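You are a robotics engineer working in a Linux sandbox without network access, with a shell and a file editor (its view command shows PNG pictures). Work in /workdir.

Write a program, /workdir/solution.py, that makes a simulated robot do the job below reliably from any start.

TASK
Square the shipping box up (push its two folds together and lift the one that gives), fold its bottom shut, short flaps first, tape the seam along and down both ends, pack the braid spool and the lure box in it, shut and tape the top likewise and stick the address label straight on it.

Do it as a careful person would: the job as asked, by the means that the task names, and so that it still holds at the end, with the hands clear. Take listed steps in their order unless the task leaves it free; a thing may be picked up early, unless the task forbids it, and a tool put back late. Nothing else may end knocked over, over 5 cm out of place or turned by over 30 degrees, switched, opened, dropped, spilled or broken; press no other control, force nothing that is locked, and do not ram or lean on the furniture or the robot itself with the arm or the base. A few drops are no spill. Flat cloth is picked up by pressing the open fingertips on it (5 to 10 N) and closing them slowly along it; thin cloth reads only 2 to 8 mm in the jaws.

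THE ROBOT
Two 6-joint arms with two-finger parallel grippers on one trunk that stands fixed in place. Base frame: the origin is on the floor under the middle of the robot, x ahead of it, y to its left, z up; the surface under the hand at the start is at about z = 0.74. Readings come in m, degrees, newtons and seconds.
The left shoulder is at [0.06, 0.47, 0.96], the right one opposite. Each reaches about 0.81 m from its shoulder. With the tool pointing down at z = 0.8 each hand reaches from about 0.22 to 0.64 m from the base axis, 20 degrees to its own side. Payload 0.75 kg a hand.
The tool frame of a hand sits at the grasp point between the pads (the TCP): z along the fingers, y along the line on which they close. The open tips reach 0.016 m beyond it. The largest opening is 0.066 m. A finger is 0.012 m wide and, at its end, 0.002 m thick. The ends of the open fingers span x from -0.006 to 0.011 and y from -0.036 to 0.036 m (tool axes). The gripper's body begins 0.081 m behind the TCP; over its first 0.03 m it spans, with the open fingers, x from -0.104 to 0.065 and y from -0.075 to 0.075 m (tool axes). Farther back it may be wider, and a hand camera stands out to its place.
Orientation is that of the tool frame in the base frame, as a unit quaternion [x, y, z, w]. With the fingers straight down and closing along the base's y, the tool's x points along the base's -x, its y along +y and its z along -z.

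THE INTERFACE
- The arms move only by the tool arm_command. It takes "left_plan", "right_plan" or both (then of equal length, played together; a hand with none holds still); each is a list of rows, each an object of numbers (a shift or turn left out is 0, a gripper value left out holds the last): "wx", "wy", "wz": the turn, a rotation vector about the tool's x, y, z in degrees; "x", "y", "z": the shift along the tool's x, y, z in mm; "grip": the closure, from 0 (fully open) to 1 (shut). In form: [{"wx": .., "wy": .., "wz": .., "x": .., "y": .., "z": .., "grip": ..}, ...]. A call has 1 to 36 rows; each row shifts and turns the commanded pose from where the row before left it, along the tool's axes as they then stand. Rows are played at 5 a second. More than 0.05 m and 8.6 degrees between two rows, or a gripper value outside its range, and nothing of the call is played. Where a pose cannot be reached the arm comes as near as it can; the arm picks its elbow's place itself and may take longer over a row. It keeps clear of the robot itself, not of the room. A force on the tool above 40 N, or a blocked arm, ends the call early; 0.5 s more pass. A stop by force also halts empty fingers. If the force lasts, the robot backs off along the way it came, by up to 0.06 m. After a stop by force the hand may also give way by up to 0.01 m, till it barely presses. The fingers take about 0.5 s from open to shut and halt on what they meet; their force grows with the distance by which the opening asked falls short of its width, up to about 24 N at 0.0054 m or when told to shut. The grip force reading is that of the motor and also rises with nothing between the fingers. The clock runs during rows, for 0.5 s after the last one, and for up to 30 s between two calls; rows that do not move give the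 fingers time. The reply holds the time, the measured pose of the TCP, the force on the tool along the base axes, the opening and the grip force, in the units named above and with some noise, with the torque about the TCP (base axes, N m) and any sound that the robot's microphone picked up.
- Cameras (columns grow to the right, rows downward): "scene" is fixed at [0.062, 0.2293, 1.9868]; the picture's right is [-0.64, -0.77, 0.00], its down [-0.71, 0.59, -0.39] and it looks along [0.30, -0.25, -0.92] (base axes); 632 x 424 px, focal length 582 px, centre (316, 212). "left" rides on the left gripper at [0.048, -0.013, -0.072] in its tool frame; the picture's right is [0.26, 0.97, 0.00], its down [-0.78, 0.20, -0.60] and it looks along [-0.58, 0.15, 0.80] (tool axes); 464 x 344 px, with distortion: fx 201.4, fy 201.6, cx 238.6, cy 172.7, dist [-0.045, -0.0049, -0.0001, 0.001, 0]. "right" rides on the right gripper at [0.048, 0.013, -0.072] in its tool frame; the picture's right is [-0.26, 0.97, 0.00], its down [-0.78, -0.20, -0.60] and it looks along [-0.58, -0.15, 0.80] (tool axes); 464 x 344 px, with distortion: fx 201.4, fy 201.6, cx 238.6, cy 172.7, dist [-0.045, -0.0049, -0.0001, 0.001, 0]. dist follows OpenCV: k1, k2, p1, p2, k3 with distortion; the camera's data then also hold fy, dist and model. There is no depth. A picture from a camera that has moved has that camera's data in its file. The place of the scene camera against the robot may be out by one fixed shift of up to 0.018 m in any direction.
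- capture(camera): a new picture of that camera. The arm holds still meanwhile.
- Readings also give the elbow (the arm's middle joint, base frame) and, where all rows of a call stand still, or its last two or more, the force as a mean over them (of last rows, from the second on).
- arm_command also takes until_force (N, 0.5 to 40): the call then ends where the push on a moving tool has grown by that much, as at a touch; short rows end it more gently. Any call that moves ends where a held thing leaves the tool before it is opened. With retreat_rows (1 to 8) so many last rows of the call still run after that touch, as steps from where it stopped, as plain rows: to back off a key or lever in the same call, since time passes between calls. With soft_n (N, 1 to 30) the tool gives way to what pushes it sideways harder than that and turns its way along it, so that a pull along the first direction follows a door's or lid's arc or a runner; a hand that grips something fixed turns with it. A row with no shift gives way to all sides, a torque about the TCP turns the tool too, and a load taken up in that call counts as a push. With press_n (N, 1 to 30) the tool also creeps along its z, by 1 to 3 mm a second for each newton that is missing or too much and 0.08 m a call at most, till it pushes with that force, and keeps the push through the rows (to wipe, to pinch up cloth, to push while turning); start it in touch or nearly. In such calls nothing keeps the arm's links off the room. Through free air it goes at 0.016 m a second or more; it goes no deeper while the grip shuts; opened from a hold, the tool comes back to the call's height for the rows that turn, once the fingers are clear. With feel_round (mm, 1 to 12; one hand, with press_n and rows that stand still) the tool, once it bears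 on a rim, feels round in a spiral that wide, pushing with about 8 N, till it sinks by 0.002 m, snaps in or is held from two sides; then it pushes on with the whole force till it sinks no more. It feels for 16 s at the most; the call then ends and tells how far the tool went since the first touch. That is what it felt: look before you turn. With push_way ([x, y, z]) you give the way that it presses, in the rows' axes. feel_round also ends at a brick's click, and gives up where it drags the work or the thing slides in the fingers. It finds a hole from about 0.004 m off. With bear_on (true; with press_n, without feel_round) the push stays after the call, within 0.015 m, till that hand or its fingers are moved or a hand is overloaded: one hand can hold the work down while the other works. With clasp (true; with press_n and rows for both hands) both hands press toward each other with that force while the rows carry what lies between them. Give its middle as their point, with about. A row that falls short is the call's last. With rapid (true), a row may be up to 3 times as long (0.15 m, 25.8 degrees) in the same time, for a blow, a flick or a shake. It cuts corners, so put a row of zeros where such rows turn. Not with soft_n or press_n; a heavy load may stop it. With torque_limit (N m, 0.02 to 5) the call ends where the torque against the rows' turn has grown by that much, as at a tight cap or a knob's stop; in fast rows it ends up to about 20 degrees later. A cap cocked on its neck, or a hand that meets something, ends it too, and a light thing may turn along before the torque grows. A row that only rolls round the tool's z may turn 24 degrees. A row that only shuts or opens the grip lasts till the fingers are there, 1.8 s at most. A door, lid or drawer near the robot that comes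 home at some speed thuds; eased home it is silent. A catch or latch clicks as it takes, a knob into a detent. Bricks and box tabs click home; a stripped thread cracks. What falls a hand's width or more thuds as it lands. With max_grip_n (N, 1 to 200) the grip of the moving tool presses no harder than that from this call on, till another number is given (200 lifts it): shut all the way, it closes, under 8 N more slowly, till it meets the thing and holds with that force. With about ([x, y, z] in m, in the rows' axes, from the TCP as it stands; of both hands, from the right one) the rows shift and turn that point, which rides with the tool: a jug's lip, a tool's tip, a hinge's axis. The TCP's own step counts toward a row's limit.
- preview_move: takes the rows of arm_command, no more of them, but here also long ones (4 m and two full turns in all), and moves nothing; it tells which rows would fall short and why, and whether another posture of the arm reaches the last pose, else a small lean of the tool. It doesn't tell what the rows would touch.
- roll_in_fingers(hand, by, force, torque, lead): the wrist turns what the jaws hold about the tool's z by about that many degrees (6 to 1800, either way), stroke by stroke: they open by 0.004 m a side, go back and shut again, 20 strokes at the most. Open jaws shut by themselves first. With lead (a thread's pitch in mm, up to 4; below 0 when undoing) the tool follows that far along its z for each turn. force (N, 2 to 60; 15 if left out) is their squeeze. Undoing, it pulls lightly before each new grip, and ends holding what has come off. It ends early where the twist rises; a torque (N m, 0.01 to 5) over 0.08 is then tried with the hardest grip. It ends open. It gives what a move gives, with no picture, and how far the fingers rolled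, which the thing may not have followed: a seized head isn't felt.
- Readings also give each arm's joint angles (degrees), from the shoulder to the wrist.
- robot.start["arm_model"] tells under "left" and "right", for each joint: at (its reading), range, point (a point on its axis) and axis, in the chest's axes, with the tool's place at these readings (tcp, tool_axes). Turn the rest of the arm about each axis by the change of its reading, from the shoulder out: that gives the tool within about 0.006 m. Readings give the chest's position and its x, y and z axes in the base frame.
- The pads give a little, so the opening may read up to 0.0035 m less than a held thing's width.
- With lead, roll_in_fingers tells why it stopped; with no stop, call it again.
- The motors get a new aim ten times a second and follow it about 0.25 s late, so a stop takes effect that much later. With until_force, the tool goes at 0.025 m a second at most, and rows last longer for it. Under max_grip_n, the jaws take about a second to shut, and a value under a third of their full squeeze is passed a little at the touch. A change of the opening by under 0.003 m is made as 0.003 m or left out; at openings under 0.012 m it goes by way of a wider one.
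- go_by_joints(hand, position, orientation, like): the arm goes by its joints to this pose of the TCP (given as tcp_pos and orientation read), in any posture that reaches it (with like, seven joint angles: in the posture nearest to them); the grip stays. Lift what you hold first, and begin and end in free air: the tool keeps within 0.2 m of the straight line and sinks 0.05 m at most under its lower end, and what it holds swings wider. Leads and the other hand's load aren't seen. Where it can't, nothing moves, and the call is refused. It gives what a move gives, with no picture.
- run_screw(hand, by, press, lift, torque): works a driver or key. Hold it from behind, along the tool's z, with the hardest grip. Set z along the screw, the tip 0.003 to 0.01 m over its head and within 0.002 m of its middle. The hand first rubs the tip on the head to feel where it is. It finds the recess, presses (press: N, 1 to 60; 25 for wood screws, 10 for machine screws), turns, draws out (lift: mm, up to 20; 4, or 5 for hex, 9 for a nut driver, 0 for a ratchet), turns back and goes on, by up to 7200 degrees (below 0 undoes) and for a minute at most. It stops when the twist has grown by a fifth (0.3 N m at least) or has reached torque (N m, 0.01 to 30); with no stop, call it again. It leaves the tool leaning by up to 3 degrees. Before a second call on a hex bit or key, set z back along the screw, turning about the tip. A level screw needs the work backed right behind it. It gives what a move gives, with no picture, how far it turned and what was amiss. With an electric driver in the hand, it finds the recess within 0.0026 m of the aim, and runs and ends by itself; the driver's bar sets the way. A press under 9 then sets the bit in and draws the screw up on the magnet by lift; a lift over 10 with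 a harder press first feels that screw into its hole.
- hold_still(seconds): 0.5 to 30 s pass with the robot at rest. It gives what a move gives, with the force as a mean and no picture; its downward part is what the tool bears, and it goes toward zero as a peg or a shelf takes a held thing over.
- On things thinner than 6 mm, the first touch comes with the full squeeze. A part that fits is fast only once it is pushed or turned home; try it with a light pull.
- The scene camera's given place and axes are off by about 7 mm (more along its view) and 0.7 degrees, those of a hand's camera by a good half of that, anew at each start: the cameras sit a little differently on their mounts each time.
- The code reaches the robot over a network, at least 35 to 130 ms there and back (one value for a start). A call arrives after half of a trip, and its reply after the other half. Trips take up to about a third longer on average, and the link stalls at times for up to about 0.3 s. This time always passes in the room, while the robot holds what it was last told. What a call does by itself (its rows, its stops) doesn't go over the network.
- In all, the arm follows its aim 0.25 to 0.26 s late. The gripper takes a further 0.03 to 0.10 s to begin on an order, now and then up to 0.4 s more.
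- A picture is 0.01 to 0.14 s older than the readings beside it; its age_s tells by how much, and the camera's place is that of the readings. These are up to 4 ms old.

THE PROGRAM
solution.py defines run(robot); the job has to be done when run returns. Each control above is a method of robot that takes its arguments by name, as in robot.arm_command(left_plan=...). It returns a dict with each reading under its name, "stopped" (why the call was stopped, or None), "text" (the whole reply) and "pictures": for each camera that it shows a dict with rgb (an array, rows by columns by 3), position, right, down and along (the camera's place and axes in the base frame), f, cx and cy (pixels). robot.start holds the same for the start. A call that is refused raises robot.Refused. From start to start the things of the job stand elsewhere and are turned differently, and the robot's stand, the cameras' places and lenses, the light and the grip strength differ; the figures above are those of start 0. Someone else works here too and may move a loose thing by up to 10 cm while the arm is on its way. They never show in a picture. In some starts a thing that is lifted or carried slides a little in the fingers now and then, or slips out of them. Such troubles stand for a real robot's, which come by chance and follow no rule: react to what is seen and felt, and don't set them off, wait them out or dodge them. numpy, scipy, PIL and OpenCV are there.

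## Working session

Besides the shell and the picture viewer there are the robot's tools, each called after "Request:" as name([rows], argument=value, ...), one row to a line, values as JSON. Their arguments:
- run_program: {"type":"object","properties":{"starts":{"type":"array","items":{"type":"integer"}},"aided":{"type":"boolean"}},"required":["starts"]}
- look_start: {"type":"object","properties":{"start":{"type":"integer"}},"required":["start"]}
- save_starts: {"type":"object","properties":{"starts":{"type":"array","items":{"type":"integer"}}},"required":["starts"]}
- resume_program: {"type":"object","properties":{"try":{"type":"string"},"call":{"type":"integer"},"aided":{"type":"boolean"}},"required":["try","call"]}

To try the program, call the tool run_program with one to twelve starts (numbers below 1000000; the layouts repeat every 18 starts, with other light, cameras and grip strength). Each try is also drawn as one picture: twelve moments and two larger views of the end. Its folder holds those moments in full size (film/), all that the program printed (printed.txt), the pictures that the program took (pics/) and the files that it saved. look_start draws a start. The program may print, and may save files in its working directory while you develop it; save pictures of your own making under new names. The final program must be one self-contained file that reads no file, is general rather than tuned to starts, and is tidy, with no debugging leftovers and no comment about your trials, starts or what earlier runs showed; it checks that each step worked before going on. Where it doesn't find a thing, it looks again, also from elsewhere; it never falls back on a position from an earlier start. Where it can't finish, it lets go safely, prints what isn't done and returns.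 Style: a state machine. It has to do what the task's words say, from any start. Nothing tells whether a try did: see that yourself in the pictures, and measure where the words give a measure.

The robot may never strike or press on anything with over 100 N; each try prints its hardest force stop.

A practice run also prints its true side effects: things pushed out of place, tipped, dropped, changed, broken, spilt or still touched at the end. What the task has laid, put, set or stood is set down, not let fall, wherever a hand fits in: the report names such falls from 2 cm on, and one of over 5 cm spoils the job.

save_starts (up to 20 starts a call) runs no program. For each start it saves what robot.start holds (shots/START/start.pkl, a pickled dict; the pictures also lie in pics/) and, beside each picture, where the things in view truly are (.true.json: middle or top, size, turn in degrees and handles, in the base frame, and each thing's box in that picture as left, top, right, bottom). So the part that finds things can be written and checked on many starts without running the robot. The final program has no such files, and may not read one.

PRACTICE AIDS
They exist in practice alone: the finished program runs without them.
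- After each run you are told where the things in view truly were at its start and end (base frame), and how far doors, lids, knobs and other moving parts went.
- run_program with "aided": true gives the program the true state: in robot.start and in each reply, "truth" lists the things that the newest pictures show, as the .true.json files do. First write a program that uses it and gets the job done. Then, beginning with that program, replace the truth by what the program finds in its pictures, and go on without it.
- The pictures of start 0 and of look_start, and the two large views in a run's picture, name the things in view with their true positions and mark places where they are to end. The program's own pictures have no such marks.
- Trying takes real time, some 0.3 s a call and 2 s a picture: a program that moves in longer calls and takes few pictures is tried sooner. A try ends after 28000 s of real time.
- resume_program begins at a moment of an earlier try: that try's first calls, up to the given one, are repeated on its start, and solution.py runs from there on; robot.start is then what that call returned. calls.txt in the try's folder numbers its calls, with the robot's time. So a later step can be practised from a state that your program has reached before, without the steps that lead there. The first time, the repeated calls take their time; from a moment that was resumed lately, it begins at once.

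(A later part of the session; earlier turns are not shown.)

Request:
run_program(starts=[36,37,40,41,62,47,48,51,45,46], aided=true)

```text
start 36: the program ran to its end; ended at 1401 s after 680 calls; force stops 0; side effects: none; picture: runs/110_start36/film.png
truly, at the start (base frame, m): braid spool middle [0.358, 0.067, 0.76], turned -87.0 degrees; shipping box inside top [0.355, -0.09, 0.828], turned -90.0 degrees; lure box middle [0.29, 0.14, 0.757], turned -87.0 degrees; address label middle [0.52, 0.14, 0.815], turned -90.0 degrees; shipping box back wall middle [0.4, -0.26, 0.752], turned to 178.0 degrees (shut 90.0, open 0.0); shipping box back bottom flap middle [0.306, -0.26, 0.752], turned to 0.0 degrees (shut 90.0, open 0.0); shipping box back top flap middle [0.494, -0.26, 0.752], turned to 0.0 degrees (shut 90.0, open 0.0); shipping box front bottom flap middle [0.306, -0.09, 0.742], turned to 0.0 degrees (shut 90.0, open 0.0); shipping box left wall middle [0.4, -0.055, 0.749], turned to 2.0 degrees (shut 90.0, open 0.0); shipping box left bottom flap middle [0.31, -0.055, 0.749], turned to 0.0 degrees (shut 90.0, open 0.0); shipping box front top flap middle [0.494, -0.09, 0.742], turned to 0.0 degrees (shut 90.0, open 0.0); shipping box left top flap middle [0.49, -0.055, 0.749], turned to 0.0 degrees (shut 90.0, open 0.0); red tape gun middle [0.414, -0.491, 0.769], turned 10.0 degrees; label feeder middle [0.546, 0.14, 0.777], turned -90.0 degrees; leaflet middle [0.734, -0.175, 0.873], turned -90.0 degrees
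truly, at the end (base frame, m): shipping box middle [0.454, -0.03, 0.792], turned -35.0 degrees; address label middle [0.43, -0.072, 0.845], turned -126.0 degrees; black crank grip middle [0.43, 0.485, 0.766], turned -90.0 degrees; red tape gun middle [0.414, -0.494, 0.769], turned 9.0 degrees; flanged drag sleeve middle [0.43, 0.57, 0.759], turned -90.0 degrees; gold cap nut middle [0.5, 0.5, 0.757], turned -90.0 degrees; black drag washer middle [0.5, 0.57, 0.759], turned -90.0 degrees; parts board middle [0.505, 0.585, 0.751], turned -90.0 degrees; crank arm middle [0.573, 0.51, 0.772], turned 180.0 degrees; shipping box back wall middle [0.358, -0.175, 0.792], turned to 91.7 degrees (shut 90.0, open 0.0)
truly, parts that move: shipping box back wall turns from 90 (shut) to 0 (open) degrees: 178 at the start, 45 to 178 on the way, 91.7 at the end; shipping box back bottom flap turns from 90 (shut) to 0 (open) degrees: 0 at the start, -12.6 to 90.3 on the way, 90 at the end; shipping box back top flap turns from 90 (shut) to 0 (open) degrees: 0 at the start, -1.9 to 90.3 on the way, 90.1 at the end; shipping box front bottom flap turns from 90 (shut) to 0 (open) degrees: 0 at the start, -11.1 to 90.3 on the way, 90 at the end; shipping box left wall turns from 90 (shut) to 0 (open) degrees: 2 at the start, 2 to 135 on the way, 88.3 at the end; shipping box left bottom flap turns from 90 (shut) to 0 (open) degrees: 0 at the start, 0 to 144.2 on the way, 89.7 at the end; shipping box front top flap turns from 90 (shut) to 0 (open) degrees: 0 at the start, 0 to 90.3 on the way, 90.3 at the end; shipping box left top flap turns from 90 (shut) to 0 (open) degrees: 0 at the start, -1.6 to 142.8 on the way, 90 at the end
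The box is packed, taped and labelled.

start 37: the program ran to its end; ended at 1131 s after 555 calls; force stops 0; side effects: none; picture: runs/110_start37/film.png
truly, at the start (base frame, m): shipping box middle [0.384, -0.011, 0.742], turned -107.0 degrees; braid spool middle [0.436, 0.177, 0.76], turned -137.0 degrees; shipping box inside top [0.341, 0.002, 0.828], turned -107.0 degrees; lure box middle [0.342, 0.328, 0.757], turned 112.0 degrees; address label middle [0.551, 0.245, 0.815], turned -115.0 degrees; shipping box back wall middle [0.335, -0.174, 0.752], turned to 178.0 degrees (shut 90.0, open 0.0); shipping box left wall middle [0.394, 0.023, 0.749], turned to 2.0 degrees (shut 90.0, open 0.0); shipping box back bottom flap middle [0.245, -0.147, 0.752], turned to 0.0 degrees (shut 90.0, open 0.0); shipping box front bottom flap middle [0.294, 0.016, 0.742], turned to 0.0 degrees (shut 90.0, open 0.0); shipping box left bottom flap middle [0.307, 0.049, 0.749], turned to 0.0 degrees (shut 90.0, open 0.0); shipping box back top flap middle [0.425, -0.2, 0.752], turned to 0.0 degrees (shut 90.0, open 0.0); shipping box front top flap middle [0.474, -0.038, 0.742], turned to 0.0 degrees (shut 90.0, open 0.0); shipping box left top flap middle [0.48, -0.003, 0.749], turned to 0.0 degrees (shut 90.0, open 0.0); label feeder middle [0.575, 0.234, 0.777], turned -115.0 degrees; black crank grip middle [0.43, 0.585, 0.766], turned -90.0 degrees; red tape gun middle [0.45, -0.395, 0.769], turned 24.0 degrees
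truly, at the end (base frame, m): shipping box middle [0.45, -0.015, 0.792], turned -33.0 degrees; address label middle [0.426, -0.051, 0.845], turned -123.0 degrees; black crank grip middle [0.43, 0.585, 0.766], turned -90.0 degrees; red tape gun middle [0.456, -0.402, 0.769], turned 18.0 degrees; gold cap nut middle [0.5, 0.6, 0.757], turned -90.0 degrees; flanged drag sleeve middle [0.43, 0.67, 0.759], turned -90.0 degrees; black drag washer middle [0.5, 0.67, 0.759], turned -90.0 degrees; label feeder middle [0.575, 0.234, 0.777], turned -115.0 degrees; crank arm middle [0.573, 0.61, 0.772], turned 180.0 degrees
truly, parts that move: shipping box back wall turns from 90 (shut) to 0 (open) degrees: 178 at the start, 45 to 178 on the way, 92 at the end; shipping box left wall turns from 90 (shut) to 0 (open) degrees: 2 at the start, 2 to 135 on the way, 88 at the end; shipping box back bottom flap turns from 90 (shut) to 0 (open) degrees: 0 at the start, -12.8 to 90.3 on the way, 90 at the end; shipping box front bottom flap turns from 90 (shut) to 0 (open) degrees: 0 at the start, -10.9 to 90.3 on the way, 90 at the end; shipping box left bottom flap turns from 90 (shut) to 0 (open) degrees: 0 at the start, 0 to 143.8 on the way, 89.7 at the end; shipping box back top flap turns from 90 (shut) to 0 (open) degrees: 0 at the start, -2 to 90.3 on the way, 90.1 at the end; shipping box front top flap turns from 90 (shut) to 0 (open) degrees: 0 at the start, -0.6 to 90.3 on the way, 90.3 at the end; shipping box left top flap turns from 90 (shut) to 0 (open) degrees: 0 at the start, -1.5 to 143.5 on the way, 90 at the end
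The box is packed, taped and labelled.

start 40: the program ran to its end; ended at 1248 s after 603 calls; force stops 0; side effects: none; picture: runs/110_start40/film.png
truly, at the start (base frame, m): shipping box middle [0.45, -0.09, 0.742], turned -90.0 degrees; braid spool middle [0.41, 0.085, 0.76], turned -173.0 degrees; shipping box inside top [0.405, -0.09, 0.828], turned -90.0 degrees; lure box middle [0.389, 0.234, 0.757], turned -20.0 degrees; address label middle [0.57, 0.14, 0.815], turned -90.0 degrees; label feeder middle [0.596, 0.14, 0.777], turned -90.0 degrees; shipping box left bottom flap middle [0.36, -0.055, 0.749], turned to 0.0 degrees (shut 90.0, open 0.0); shipping box left wall middle [0.45, -0.055, 0.749], turned to 2.0 degrees (shut 90.0, open 0.0); shipping box front bottom flap middle [0.356, -0.09, 0.742], turned to 0.0 degrees (shut 90.0, open 0.0); shipping box left top flap middle [0.54, -0.055, 0.749], turned to 0.0 degrees (shut 90.0, open 0.0); shipping box back bottom flap middle [0.356, -0.26, 0.752], turned to 0.0 degrees (shut 90.0, open 0.0); shipping box front top flap middle [0.544, -0.09, 0.742], turned to 0.0 degrees (shut 90.0, open 0.0); shipping box back wall middle [0.45, -0.26, 0.752], turned to 178.0 degrees (shut 90.0, open 0.0); black crank grip middle [0.48, 0.485, 0.766], turned -90.0 degrees; gold cap nut middle [0.55, 0.5, 0.757], turned -90.0 degrees; shipping box back top flap middle [0.544, -0.26, 0.752], turned to 0.0 degrees (shut 90.0, open 0.0)
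truly, at the end (base frame, m): shipping box middle [0.451, -0.021, 0.792], turned -34.0 degrees; address label middle [0.428, -0.061, 0.845], turned -125.0 degrees; black crank grip middle [0.48, 0.485, 0.766], turned -90.0 degrees; red tape gun middle [0.48, -0.513, 0.769], turned 3.0 degrees; flanged drag sleeve middle [0.48, 0.57, 0.759], turned -90.0 degrees; gold cap nut middle [0.55, 0.5, 0.757], turned -90.0 degrees; black drag washer middle [0.55, 0.57, 0.759], turned -90.0 degrees; parts board middle [0.555, 0.585, 0.751], turned -90.0 degrees; crank arm middle [0.623, 0.51, 0.772], turned -180.0 degrees
truly, parts that move: shipping box left bottom flap turns from 90 (shut) to 0 (open) degrees: 0 at the start, 0 to 144.3 on the way, 89.7 at the end; shipping box left wall turns from 90 (shut) to 0 (open) degrees: 2 at the start, 2 to 135 on the way, 88.1 at the end; shipping box front bottom flap turns from 90 (shut) to 0 (open) degrees: 0 at the start, -10.8 to 90.3 on the way, 90 at the end; shipping box left top flap turns from 90 (shut) to 0 (open) degrees: 0 at the start, -1.3 to 142.9 on the way, 90 at the end; shipping box back bottom flap turns from 90 (shut) to 0 (open) degrees: 0 at the start, -13.1 to 90.3 on the way, 90 at the end; shipping box front top flap turns from 90 (shut) to 0 (open) degrees: 0 at the start, -1 to 90.3 on the way, 90.3 at the end; shipping box back wall turns from 90 (shut) to 0 (open) degrees: 178 at the start, 45 to 178 on the way, 91.9 at the end; shipping box back top flap turns from 90 (shut) to 0 (open) degrees: 0 at the start, -2 to 90.3 on the way, 90.2 at the end
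The box is packed, taped and labelled.

start 41: the program ran to its end; ended at 1140 s after 567 calls; force stops 0; side effects: none; picture: runs/110_start41/film.png
truly, at the start (base frame, m): shipping box middle [0.385, -0.166, 0.742], turned -77.0 degrees; braid spool middle [0.399, 0.04, 0.76], turned 93.0 degrees; shipping box inside top [0.341, -0.176, 0.828], turned -77.0 degrees; lure box middle [0.338, 0.146, 0.757], turned -33.0 degrees; address label middle [0.56, 0.111, 0.815], turned -92.0 degrees; shipping box back wall middle [0.423, -0.332, 0.752], turned to 178.0 degrees (shut 90.0, open 0.0); shipping box back top flap middle [0.514, -0.311, 0.752], turned to 0.0 degrees (shut 90.0, open 0.0); shipping box back bottom flap middle [0.331, -0.353, 0.752], turned to 0.0 degrees (shut 90.0, open 0.0); shipping box left wall middle [0.377, -0.132, 0.749], turned to 2.0 degrees (shut 90.0, open 0.0); shipping box front top flap middle [0.476, -0.145, 0.742], turned to 0.0 degrees (shut 90.0, open 0.0); shipping box front bottom flap middle [0.293, -0.187, 0.742], turned to 0.0 degrees (shut 90.0, open 0.0); label feeder middle [0.586, 0.11, 0.777], turned -92.0 degrees; shipping box left top flap middle [0.464, -0.112, 0.749], turned to 0.0 degrees (shut 90.0, open 0.0); shipping box left bottom flap middle [0.289, -0.152, 0.749], turned to 0.0 degrees (shut 90.0, open 0.0); red tape gun middle [0.414, -0.545, 0.769], turned 7.0 degrees; leaflet middle [0.725, -0.243, 0.873], turned -92.0 degrees
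truly, at the end (base frame, m): shipping box middle [0.443, -0.025, 0.792], turned -35.0 degrees; address label middle [0.422, -0.066, 0.845], turned -125.0 degrees; black crank grip middle [0.43, 0.435, 0.766], turned -90.0 degrees; red tape gun middle [0.418, -0.545, 0.769], turned 6.0 degrees; gold cap nut middle [0.5, 0.45, 0.757], turned -90.0 degrees; black drag washer middle [0.5, 0.52, 0.759], turned -90.0 degrees; parts board middle [0.505, 0.535, 0.751], turned -90.0 degrees; crank arm middle [0.573, 0.46, 0.772], turned 180.0 degrees
truly, parts that move: shipping box back wall turns from 90 (shut) to 0 (open) degrees: 178 at the start, 45 to 178 on the way, 92.1 at the end; shipping box back top flap turns from 90 (shut) to 0 (open) degrees: 0 at the start, -1.9 to 90.3 on the way, 90.2 at the end; shipping box back bottom flap turns from 90 (shut) to 0 (open) degrees: 0 at the start, -11.5 to 90.3 on the way, 90 at the end; shipping box left wall turns from 90 (shut) to 0 (open) degrees: 2 at the start, 2 to 135 on the way, 87.9 at the end; shipping box front top flap turns from 90 (shut) to 0 (open) degrees: 0 at the start, -0.3 to 90.3 on the way, 90.3 at the end; shipping box front bottom flap turns from 90 (shut) to 0 (open) degrees: 0 at the start, -10.4 to 90.3 on the way, 90 at the end; shipping box left top flap turns from 90 (shut) to 0 (open) degrees: 0 at the start, -1.4 to 144.2 on the way, 90 at the end; shipping box left bottom flap turns from 90 (shut) to 0 (open) degrees: 0 at the start, 0 to 144.1 on the way, 89.7 at the end
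The box is packed, taped and labelled.

start 62: the program ran to its end; ended at 1226 s after 597 calls; force stops 0; side effects: none; picture: runs/110_start62/film.png
truly, at the start (base frame, m): braid spool middle [0.464, 0.036, 0.76], turned 100.0 degrees; shipping box inside top [0.405, -0.14, 0.828], turned -90.0 degrees; lure box middle [0.363, 0.125, 0.757], turned -11.0 degrees; address label middle [0.57, 0.09, 0.815], turned -90.0 degrees; shipping box back bottom flap middle [0.356, -0.31, 0.752], turned to 0.0 degrees (shut 90.0, open 0.0); shipping box front bottom flap middle [0.356, -0.14, 0.742], turned to 0.0 degrees (shut 90.0, open 0.0); shipping box left bottom flap middle [0.36, -0.105, 0.749], turned to 0.0 degrees (shut 90.0, open 0.0); shipping box back wall middle [0.45, -0.31, 0.752], turned to 178.0 degrees (shut 90.0, open 0.0); shipping box left wall middle [0.45, -0.105, 0.749], turned to 2.0 degrees (shut 90.0, open 0.0); shipping box back top flap middle [0.544, -0.31, 0.752], turned to 0.0 degrees (shut 90.0, open 0.0); shipping box front top flap middle [0.544, -0.14, 0.742], turned to 0.0 degrees (shut 90.0, open 0.0); shipping box left top flap middle [0.54, -0.105, 0.749], turned to 0.0 degrees (shut 90.0, open 0.0); label feeder middle [0.596, 0.09, 0.777], turned -90.0 degrees; black crank grip middle [0.48, 0.435, 0.766], turned -90.0 degrees; red tape gun middle [0.464, -0.541, 0.769], turned 10.0 degrees
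truly, at the end (base frame, m): address label middle [0.413, -0.095, 0.845], turned -123.0 degrees; black crank grip middle [0.48, 0.435, 0.766], turned -90.0 degrees; flanged drag sleeve middle [0.48, 0.52, 0.759], turned -90.0 degrees; red tape gun middle [0.47, -0.542, 0.769], turned 9.0 degrees; gold cap nut middle [0.55, 0.45, 0.757], turned -90.0 degrees; black drag washer middle [0.55, 0.52, 0.759], turned -90.0 degrees; parts board middle [0.555, 0.535, 0.751], turned -90.0 degrees; shipping box back wall middle [0.35, -0.206, 0.792], turned to 92.1 degrees (shut 90.0, open 0.0); shipping box back top flap middle [0.373, -0.169, 0.843], turned to 90.1 degrees (shut 90.0, open 0.0); crank arm middle [0.623, 0.46, 0.772], turned -180.0 degrees
truly, parts that move: shipping box back bottom flap turns from 90 (shut) to 0 (open) degrees: 0 at the start, -11.9 to 90.3 on the way, 90 at the end; shipping box front bottom flap turns from 90 (shut) to 0 (open) degrees: 0 at the start, -11 to 90.3 on the way, 90 at the end; shipping box left bottom flap turns from 90 (shut) to 0 (open) degrees: 0 at the start, 0 to 144.1 on the way, 89.7 at the end; shipping box back wall turns from 90 (shut) to 0 (open) degrees: 178 at the start, 45 to 178 on the way, 92.1 at the end; shipping box left wall turns from 90 (shut) to 0 (open) degrees: 2 at the start, 2 to 135 on the way, 87.9 at the end; shipping box back top flap turns from 90 (shut) to 0 (open) degrees: 0 at the start, -1.8 to 90.3 on the way, 90.1 at the end; shipping box front top flap turns from 90 (shut) to 0 (open) degrees: 0 at the start, -0.2 to 90.3 on the way, 90.3 at the end; shipping box left top flap turns from 90 (shut) to 0 (open) degrees: 0 at the start, -1.2 to 143.6 on the way, 90 at the end
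The box is packed, taped and labelled.

start 47: the program ran to its end; ended at 1276 s after 613 calls; force stops 0; side effects: none; picture: runs/110_start47/film.png
truly, at the start (base frame, m): braid spool middle [0.493, 0.155, 0.76], turned 89.0 degrees; shipping box inside top [0.405, -0.14, 0.828], turned -90.0 degrees; lure box middle [0.323, 0.164, 0.757], turned -91.0 degrees; address label middle [0.57, 0.09, 0.815], turned -90.0 degrees; shipping box left bottom flap middle [0.36, -0.105, 0.749], turned to 0.0 degrees (shut 90.0, open 0.0); shipping box front bottom flap middle [0.356, -0.14, 0.742], turned to 0.0 degrees (shut 90.0, open 0.0); shipping box left wall middle [0.45, -0.105, 0.749], turned to 2.0 degrees (shut 90.0, open 0.0); shipping box back bottom flap middle [0.356, -0.31, 0.752], turned to 0.0 degrees (shut 90.0, open 0.0); shipping box back wall middle [0.45, -0.31, 0.752], turned to 178.0 degrees (shut 90.0, open 0.0); shipping box left top flap middle [0.54, -0.105, 0.749], turned to 0.0 degrees (shut 90.0, open 0.0); shipping box front top flap middle [0.544, -0.14, 0.742], turned to 0.0 degrees (shut 90.0, open 0.0); label feeder middle [0.596, 0.09, 0.777], turned -90.0 degrees; shipping box back top flap middle [0.544, -0.31, 0.752], turned to 0.0 degrees (shut 90.0, open 0.0); black crank grip middle [0.48, 0.435, 0.766], turned -90.0 degrees
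truly, at the end (base frame, m): shipping box middle [0.424, -0.063, 0.792], turned -30.0 degrees; address label middle [0.404, -0.103, 0.845], turned -120.0 degrees; black crank grip middle [0.48, 0.435, 0.766], turned -90.0 degrees; flanged drag sleeve middle [0.48, 0.52, 0.759], turned -90.0 degrees; red tape gun middle [0.466, -0.543, 0.769], turned 10.0 degrees; gold cap nut middle [0.55, 0.45, 0.757], turned -90.0 degrees; black drag washer middle [0.55, 0.52, 0.759], turned -90.0 degrees; parts board middle [0.555, 0.535, 0.751], turned -90.0 degrees; shipping box back wall middle [0.342, -0.216, 0.792], turned to 91.8 degrees (shut 90.0, open 0.0); shipping box back top flap middle [0.363, -0.178, 0.843], turned to 90.2 degrees (shut 90.0, open 0.0); crank arm middle [0.623, 0.46, 0.772], turned 180.0 degrees; shipping box right top flap middle [0.45, -0.18, 0.839], turned to 90.0 degrees (shut 90.0, open 0.0)
truly, parts that move: shipping box left bottom flap turns from 90 (shut) to 0 (open) degrees: 0 at the start, 0 to 144.1 on the way, 89.7 at the end; shipping box front bottom flap turns from 90 (shut) to 0 (open) degrees: 0 at the start, -10.7 to 90.3 on the way, 90 at the end; shipping box left wall turns from 90 (shut) to 0 (open) degrees: 2 at the start, 2 to 135 on the way, 88.2 at the end; shipping box back bottom flap turns from 90 (shut) to 0 (open) degrees: 0 at the start, -12 to 90.3 on the way, 90 at the end; shipping box back wall turns from 90 (shut) to 0 (open) degrees: 178 at the start, 45 to 178 on the way, 91.8 at the end; shipping box left top flap turns from 90 (shut) to 0 (open) degrees: 0 at the start, -1.4 to 142.7 on the way, 90 at the end; shipping box front top flap turns from 90 (shut) to 0 (open) degrees: 0 at the start, 0 to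 90.3 on the way, 90.3 at the end; shipping box back top flap turns from 90 (shut) to 0 (open) degrees: 0 at the start, -2.2 to 90.3 on the way, 90.2 at the end
The box is packed, taped and labelled.

start 48: the program ran to its end; ended at 392 s after 176 calls; force stops 0; side effects: none; picture: runs/110_start48/film.png
truly, at the start (base frame, m): shipping box middle [0.401, -0.121, 0.742], turned -77.0 degrees; braid spool middle [0.388, 0.063, 0.76], turned -5.0 degrees; shipping box inside top [0.357, -0.131, 0.828], turned -77.0 degrees; lure box middle [0.528, 0.182, 0.757], turned -97.0 degrees; address label middle [0.654, 0.146, 0.815], turned -72.0 degrees; shipping box left bottom flap middle [0.305, -0.108, 0.749], turned to 0.0 degrees (shut 90.0, open 0.0); shipping box front bottom flap middle [0.309, -0.143, 0.742], turned to 0.0 degrees (shut 90.0, open 0.0); shipping box left wall middle [0.392, -0.087, 0.749], turned to 2.0 degrees (shut 90.0, open 0.0); shipping box back bottom flap middle [0.349, -0.308, 0.752], turned to 0.0 degrees (shut 90.0, open 0.0); shipping box left top flap middle [0.48, -0.066, 0.749], turned to 0.0 degrees (shut 90.0, open 0.0); shipping box back wall middle [0.44, -0.286, 0.752], turned to 178.0 degrees (shut 90.0, open 0.0); shipping box front top flap middle [0.492, -0.099, 0.742], turned to 0.0 degrees (shut 90.0, open 0.0); shipping box back top flap middle [0.531, -0.265, 0.752], turned to 0.0 degrees (shut 90.0, open 0.0); label feeder middle [0.678, 0.154, 0.777], turned -72.0 degrees
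truly, at the end (base frame, m): shipping box middle [0.325, -0.237, 0.742], turned -88.0 degrees; braid spool middle [0.388, 0.063, 0.76], turned -5.0 degrees; shipping box inside top [0.28, -0.239, 0.828], turned -88.0 degrees; lure box middle [0.528, 0.182, 0.757], turned -97.0 degrees; address label middle [0.654, 0.146, 0.815], turned -72.0 degrees; shipping box back wall middle [0.33, -0.387, 0.825], turned to 152.3 degrees (shut 90.0, open 0.0); shipping box back bottom flap middle [0.236, -0.391, 0.825], turned to -0.5 degrees (shut 90.0, open 0.0); shipping box back top flap middle [0.424, -0.384, 0.825], turned to 0.1 degrees (shut 90.0, open 0.0); shipping box right bottom flap middle [0.242, -0.436, 0.781], turned to -0.1 degrees (shut 90.0, open 0.0); shipping box right top flap middle [0.422, -0.43, 0.781], turned to -0.1 degrees (shut 90.0, open 0.0); black crank grip middle [0.53, 0.485, 0.766], turned -90.0 degrees; flanged drag sleeve middle [0.53, 0.57, 0.759], turned -90.0 degrees; gold cap nut middle [0.6, 0.5, 0.757], turned -90.0 degrees; shipping box left wall middle [0.323, -0.191, 0.785], turned to 27.7 degrees (shut 90.0, open 0.0); shipping box left bottom flap middle [0.233, -0.195, 0.785], turned to 0.1 degrees (shut 90.0, open 0.0); shipping box front bottom flap middle [0.231, -0.241, 0.742], turned to -0.1 degrees (shut 90.0, open 0.0)
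truly, parts that move: shipping box left bottom flap turns from 90 (shut) to 0 (open) degrees: 0 at the start, 0 to 0.1 on the way, 0.1 at the end; shipping box front bottom flap turns from 90 (shut) to 0 (open) degrees: 0 at the start, -0.1 to 0.5 on the way, -0.1 at the end; shipping box left wall turns from 90 (shut) to 0 (open) degrees: 2 at the start, 2 to 90.1 on the way, 27.7 at the end; shipping box back bottom flap turns from 90 (shut) to 0 (open) degrees: 0 at the start, -0.9 to 0.1 on the way, -0.5 at the end; shipping box left top flap turns from 90 (shut) to 0 (open) degrees: 0 at the start, 0 to 0.1 on the way, 0.1 at the end; shipping box back wall turns from 90 (shut) to 0 (open) degrees: 178 at the start, 89.9 to 178 on the way, 152.3 at the end; shipping box front top flap turns from 90 (shut) to 0 (open) degrees: 0 at the start, 0 to 0.6 on the way, 0.6 at the end; shipping box back top flap turns from 90 (shut) to 0 (open) degrees: 0 at the start, 0 to 0.1 on the way, 0.1 at the end
Trouble in pinch_flap: a pose was out of reach
Trouble in pinch_flap: a pose was out of reach
Trouble in pinch_flap: a pose was out of reach
Trouble in pinch_flap: a pose was out of reach
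Trouble in pinch_flap: a pose was out of reach
Trouble in pinch_flap: a pose was out of reach
Trouble in pinch_flap: a pose was out of reach
Not done: square the box up, fold the bottom shut, tape the bottom, pack the box, fold the top shut, tape the top, stick the label on

start 51: the program ran to its end; ended at 1093 s after 543 calls; force stops 0; side effects: none; picture: runs/110_start51/film.png
truly, at the start (base frame, m): shipping box middle [0.433, -0.047, 0.742], turned -99.0 degrees; braid spool middle [0.493, 0.196, 0.76], turned 94.0 degrees; shipping box inside top [0.389, -0.039, 0.828], turned -99.0 degrees; lure box middle [0.34, 0.194, 0.757], turned -90.0 degrees; address label middle [0.643, 0.171, 0.815], turned -92.0 degrees; shipping box front bottom flap middle [0.34, -0.032, 0.742], turned to 0.0 degrees (shut 90.0, open 0.0); shipping box left bottom flap middle [0.349, 0.002, 0.749], turned to 0.0 degrees (shut 90.0, open 0.0); shipping box back bottom flap middle [0.313, -0.199, 0.752], turned to 0.0 degrees (shut 90.0, open 0.0); shipping box left wall middle [0.438, -0.012, 0.749], turned to 2.0 degrees (shut 90.0, open 0.0); shipping box back wall middle [0.406, -0.214, 0.752], turned to 178.0 degrees (shut 90.0, open 0.0); shipping box front top flap middle [0.525, -0.062, 0.742], turned to 0.0 degrees (shut 90.0, open 0.0); shipping box left top flap middle [0.527, -0.026, 0.749], turned to 0.0 degrees (shut 90.0, open 0.0); shipping box back top flap middle [0.498, -0.229, 0.752], turned to 0.0 degrees (shut 90.0, open 0.0); black crank grip middle [0.48, 0.535, 0.766], turned -90.0 degrees; label feeder middle [0.669, 0.17, 0.777], turned -92.0 degrees; gold cap nut middle [0.55, 0.55, 0.757], turned -90.0 degrees
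truly, at the end (base frame, m): shipping box middle [0.445, -0.024, 0.792], turned -34.0 degrees; address label middle [0.423, -0.063, 0.845], turned -124.0 degrees; black crank grip middle [0.48, 0.535, 0.766], turned -90.0 degrees; red tape gun middle [0.46, -0.423, 0.769], turned -6.0 degrees; gold cap nut middle [0.55, 0.55, 0.757], turned -90.0 degrees; black drag washer middle [0.55, 0.62, 0.759], turned -90.0 degrees
truly, parts that move: shipping box front bottom flap turns from 90 (shut) to 0 (open) degrees: 0 at the start, -10.7 to 90.3 on the way, 90 at the end; shipping box left bottom flap turns from 90 (shut) to 0 (open) degrees: 0 at the start, 0 to 144.2 on the way, 89.7 at the end; shipping box back bottom flap turns from 90 (shut) to 0 (open) degrees: 0 at the start, -9.9 to 90.3 on the way, 90 at the end; shipping box left wall turns from 90 (shut) to 0 (open) degrees: 2 at the start, 2 to 135 on the way, 88.1 at the end; shipping box back wall turns from 90 (shut) to 0 (open) degrees: 178 at the start, 45 to 178 on the way, 91.9 at the end; shipping box front top flap turns from 90 (shut) to 0 (open) degrees: 0 at the start, 0 to 90.3 on the way, 90.3 at the end; shipping box left top flap turns from 90 (shut) to 0 (open) degrees: 0 at the start, -1.3 to 142.9 on the way, 90 at the end; shipping box back top flap turns from 90 (shut) to 0 (open) degrees: 0 at the start, -1.7 to 90.3 on the way, 90.1 at the end
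The box is packed, taped and labelled.

start 45: the program ran to its end; ended at 1107 s after 550 calls; force stops 0; side effects: none; picture: runs/110_start45/film.png
truly, at the start (base frame, m): shipping box middle [0.342, -0.052, 0.742], turned -74.0 degrees; braid spool middle [0.404, 0.209, 0.76], turned 34.0 degrees; shipping box inside top [0.299, -0.065, 0.828], turned -74.0 degrees; lure box middle [0.3, 0.275, 0.757], turned 68.0 degrees; address label middle [0.563, 0.175, 0.815], turned -92.0 degrees; shipping box left wall middle [0.332, -0.019, 0.749], turned to 2.0 degrees (shut 90.0, open 0.0); shipping box back wall middle [0.389, -0.216, 0.752], turned to 178.0 degrees (shut 90.0, open 0.0); shipping box front bottom flap middle [0.252, -0.078, 0.742], turned to 0.0 degrees (shut 90.0, open 0.0); shipping box left bottom flap middle [0.246, -0.044, 0.749], turned to 0.0 degrees (shut 90.0, open 0.0); shipping box back bottom flap middle [0.299, -0.242, 0.752], turned to 0.0 degrees (shut 90.0, open 0.0); shipping box front top flap middle [0.432, -0.026, 0.742], turned to 0.0 degrees (shut 90.0, open 0.0); shipping box left top flap middle [0.418, 0.006, 0.749], turned to 0.0 degrees (shut 90.0, open 0.0); shipping box right wall middle [0.399, -0.25, 0.745], turned to 2.0 degrees (shut 90.0, open 0.0); shipping box back top flap middle [0.479, -0.19, 0.752], turned to 0.0 degrees (shut 90.0, open 0.0); shipping box right bottom flap middle [0.312, -0.274, 0.745], turned to -0.0 degrees (shut 90.0, open 0.0); label feeder middle [0.589, 0.174, 0.777], turned -92.0 degrees
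truly, at the end (base frame, m): address label middle [0.424, -0.069, 0.845], turned -125.0 degrees; black crank grip middle [0.43, 0.535, 0.766], turned -90.0 degrees; red tape gun middle [0.425, -0.416, 0.769], turned -2.0 degrees; gold cap nut middle [0.5, 0.55, 0.757], turned -90.0 degrees; flanged drag sleeve middle [0.43, 0.62, 0.759], turned -90.0 degrees; black drag washer middle [0.5, 0.62, 0.759], turned -90.0 degrees; crank arm middle [0.573, 0.56, 0.772], turned 180.0 degrees; parts board middle [0.505, 0.635, 0.751], turned -90.0 degrees
truly, parts that move: shipping box left wall turns from 90 (shut) to 0 (open) degrees: 2 at the start, 2 to 135 on the way, 89.3 at the end; shipping box back wall turns from 90 (shut) to 0 (open) degrees: 178 at the start, 45 to 178 on the way, 90.7 at the end; shipping box front bottom flap turns from 90 (shut) to 0 (open) degrees: 0 at the start, -11.2 to 90.3 on the way, 90 at the end; shipping box left bottom flap turns from 90 (shut) to 0 (open) degrees: 0 at the start, 0 to 144.4 on the way, 89.7 at the end; shipping box back bottom flap turns from 90 (shut) to 0 (open) degrees: 0 at the start, -11.5 to 90.3 on the way, 90 at the end; shipping box front top flap turns from 90 (shut) to 0 (open) degrees: 0 at the start, 0 to 90.3 on the way, 90.3 at the end; shipping box left top flap turns from 90 (shut) to 0 (open) degrees: 0 at the start, -1.6 to 143.4 on the way, 90 at the end; shipping box right wall turns from 90 (shut) to 0 (open) degrees: 2 at the start, 2 to 135 on the way, 89.3 at the end
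Trouble in pick_item: stopped in row 7 (left hand): the held thing left the tool; the commanded pose is now the measured one
The box is packed, taped and labelled.

start 46: the program ran to its end; ended at 1187 s after 569 calls; force stops 0; side effects: none; picture: runs/110_start46/film.png
truly, at the start (base frame, m): shipping box middle [0.379, -0.121, 0.742], turned -81.0 degrees; braid spool middle [0.368, 0.204, 0.76], turned 61.0 degrees; shipping box inside top [0.335, -0.128, 0.828], turned -81.0 degrees; lure box middle [0.349, 0.106, 0.757], turned -4.0 degrees; address label middle [0.513, 0.147, 0.815], turned -73.0 degrees; shipping box back wall middle [0.405, -0.289, 0.752], turned to 178.0 degrees (shut 90.0, open 0.0); shipping box back top flap middle [0.498, -0.275, 0.752], turned to 0.0 degrees (shut 90.0, open 0.0); shipping box back bottom flap middle [0.312, -0.304, 0.752], turned to 0.0 degrees (shut 90.0, open 0.0); shipping box left wall middle [0.374, -0.087, 0.749], turned to 2.0 degrees (shut 90.0, open 0.0); shipping box front top flap middle [0.472, -0.107, 0.742], turned to 0.0 degrees (shut 90.0, open 0.0); shipping box left top flap middle [0.463, -0.073, 0.749], turned to 0.0 degrees (shut 90.0, open 0.0); shipping box front bottom flap middle [0.287, -0.136, 0.742], turned to 0.0 degrees (shut 90.0, open 0.0); shipping box left bottom flap middle [0.285, -0.1, 0.749], turned to 0.0 degrees (shut 90.0, open 0.0); leaflet middle [0.711, -0.171, 0.873], turned -89.0 degrees; red tape gun middle [0.485, -0.497, 0.769], turned 11.0 degrees; label feeder middle [0.538, 0.154, 0.777], turned -73.0 degrees
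truly, at the end (base frame, m): address label middle [0.421, -0.093, 0.845], turned -122.0 degrees; black crank grip middle [0.43, 0.485, 0.766], turned -90.0 degrees; flanged drag sleeve middle [0.43, 0.57, 0.759], turned -90.0 degrees; gold cap nut middle [0.5, 0.5, 0.757], turned -90.0 degrees; red tape gun middle [0.491, -0.501, 0.769], turned 9.0 degrees; black drag washer middle [0.5, 0.57, 0.759], turned -90.0 degrees; parts board middle [0.505, 0.585, 0.751], turned -90.0 degrees; crank arm middle [0.573, 0.51, 0.772], turned 180.0 degrees; shipping box back wall middle [0.356, -0.203, 0.792], turned to 91.9 degrees (shut 90.0, open 0.0); shipping box back top flap middle [0.379, -0.166, 0.843], turned to 90.2 degrees (shut 90.0, open 0.0); label feeder middle [0.538, 0.154, 0.777], turned -73.0 degrees
truly, parts that move: shipping box back wall turns from 90 (shut) to 0 (open) degrees: 178 at the start, 45 to 178 on the way, 91.9 at the end; shipping box back top flap turns from 90 (shut) to 0 (open) degrees: 0 at the start, -2.2 to 90.3 on the way, 90.2 at the end; shipping box back bottom flap turns from 90 (shut) to 0 (open) degrees: 0 at the start, -11.4 to 90.3 on the way, 90 at the end; shipping box left wall turns from 90 (shut) to 0 (open) degrees: 2 at the start, 2 to 135 on the way, 88.1 at the end; shipping box front top flap turns from 90 (shut) to 0 (open) degrees: 0 at the start, 0 to 90.3 on the way, 90.3 at the end; shipping box left top flap turns from 90 (shut) to 0 (open) degrees: 0 at the start, -1.3 to 142.9 on the way, 90 at the end; shipping box front bottom flap turns from 90 (shut) to 0 (open) degrees: 0 at the start, -10.7 to 90.3 on the way, 90 at the end; shipping box left bottom flap turns from 90 (shut) to 0 (open) degrees: 0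 at the start, 0 to 144.1 on the way, 89.7 at the end
The box is packed, taped and labelled.
```

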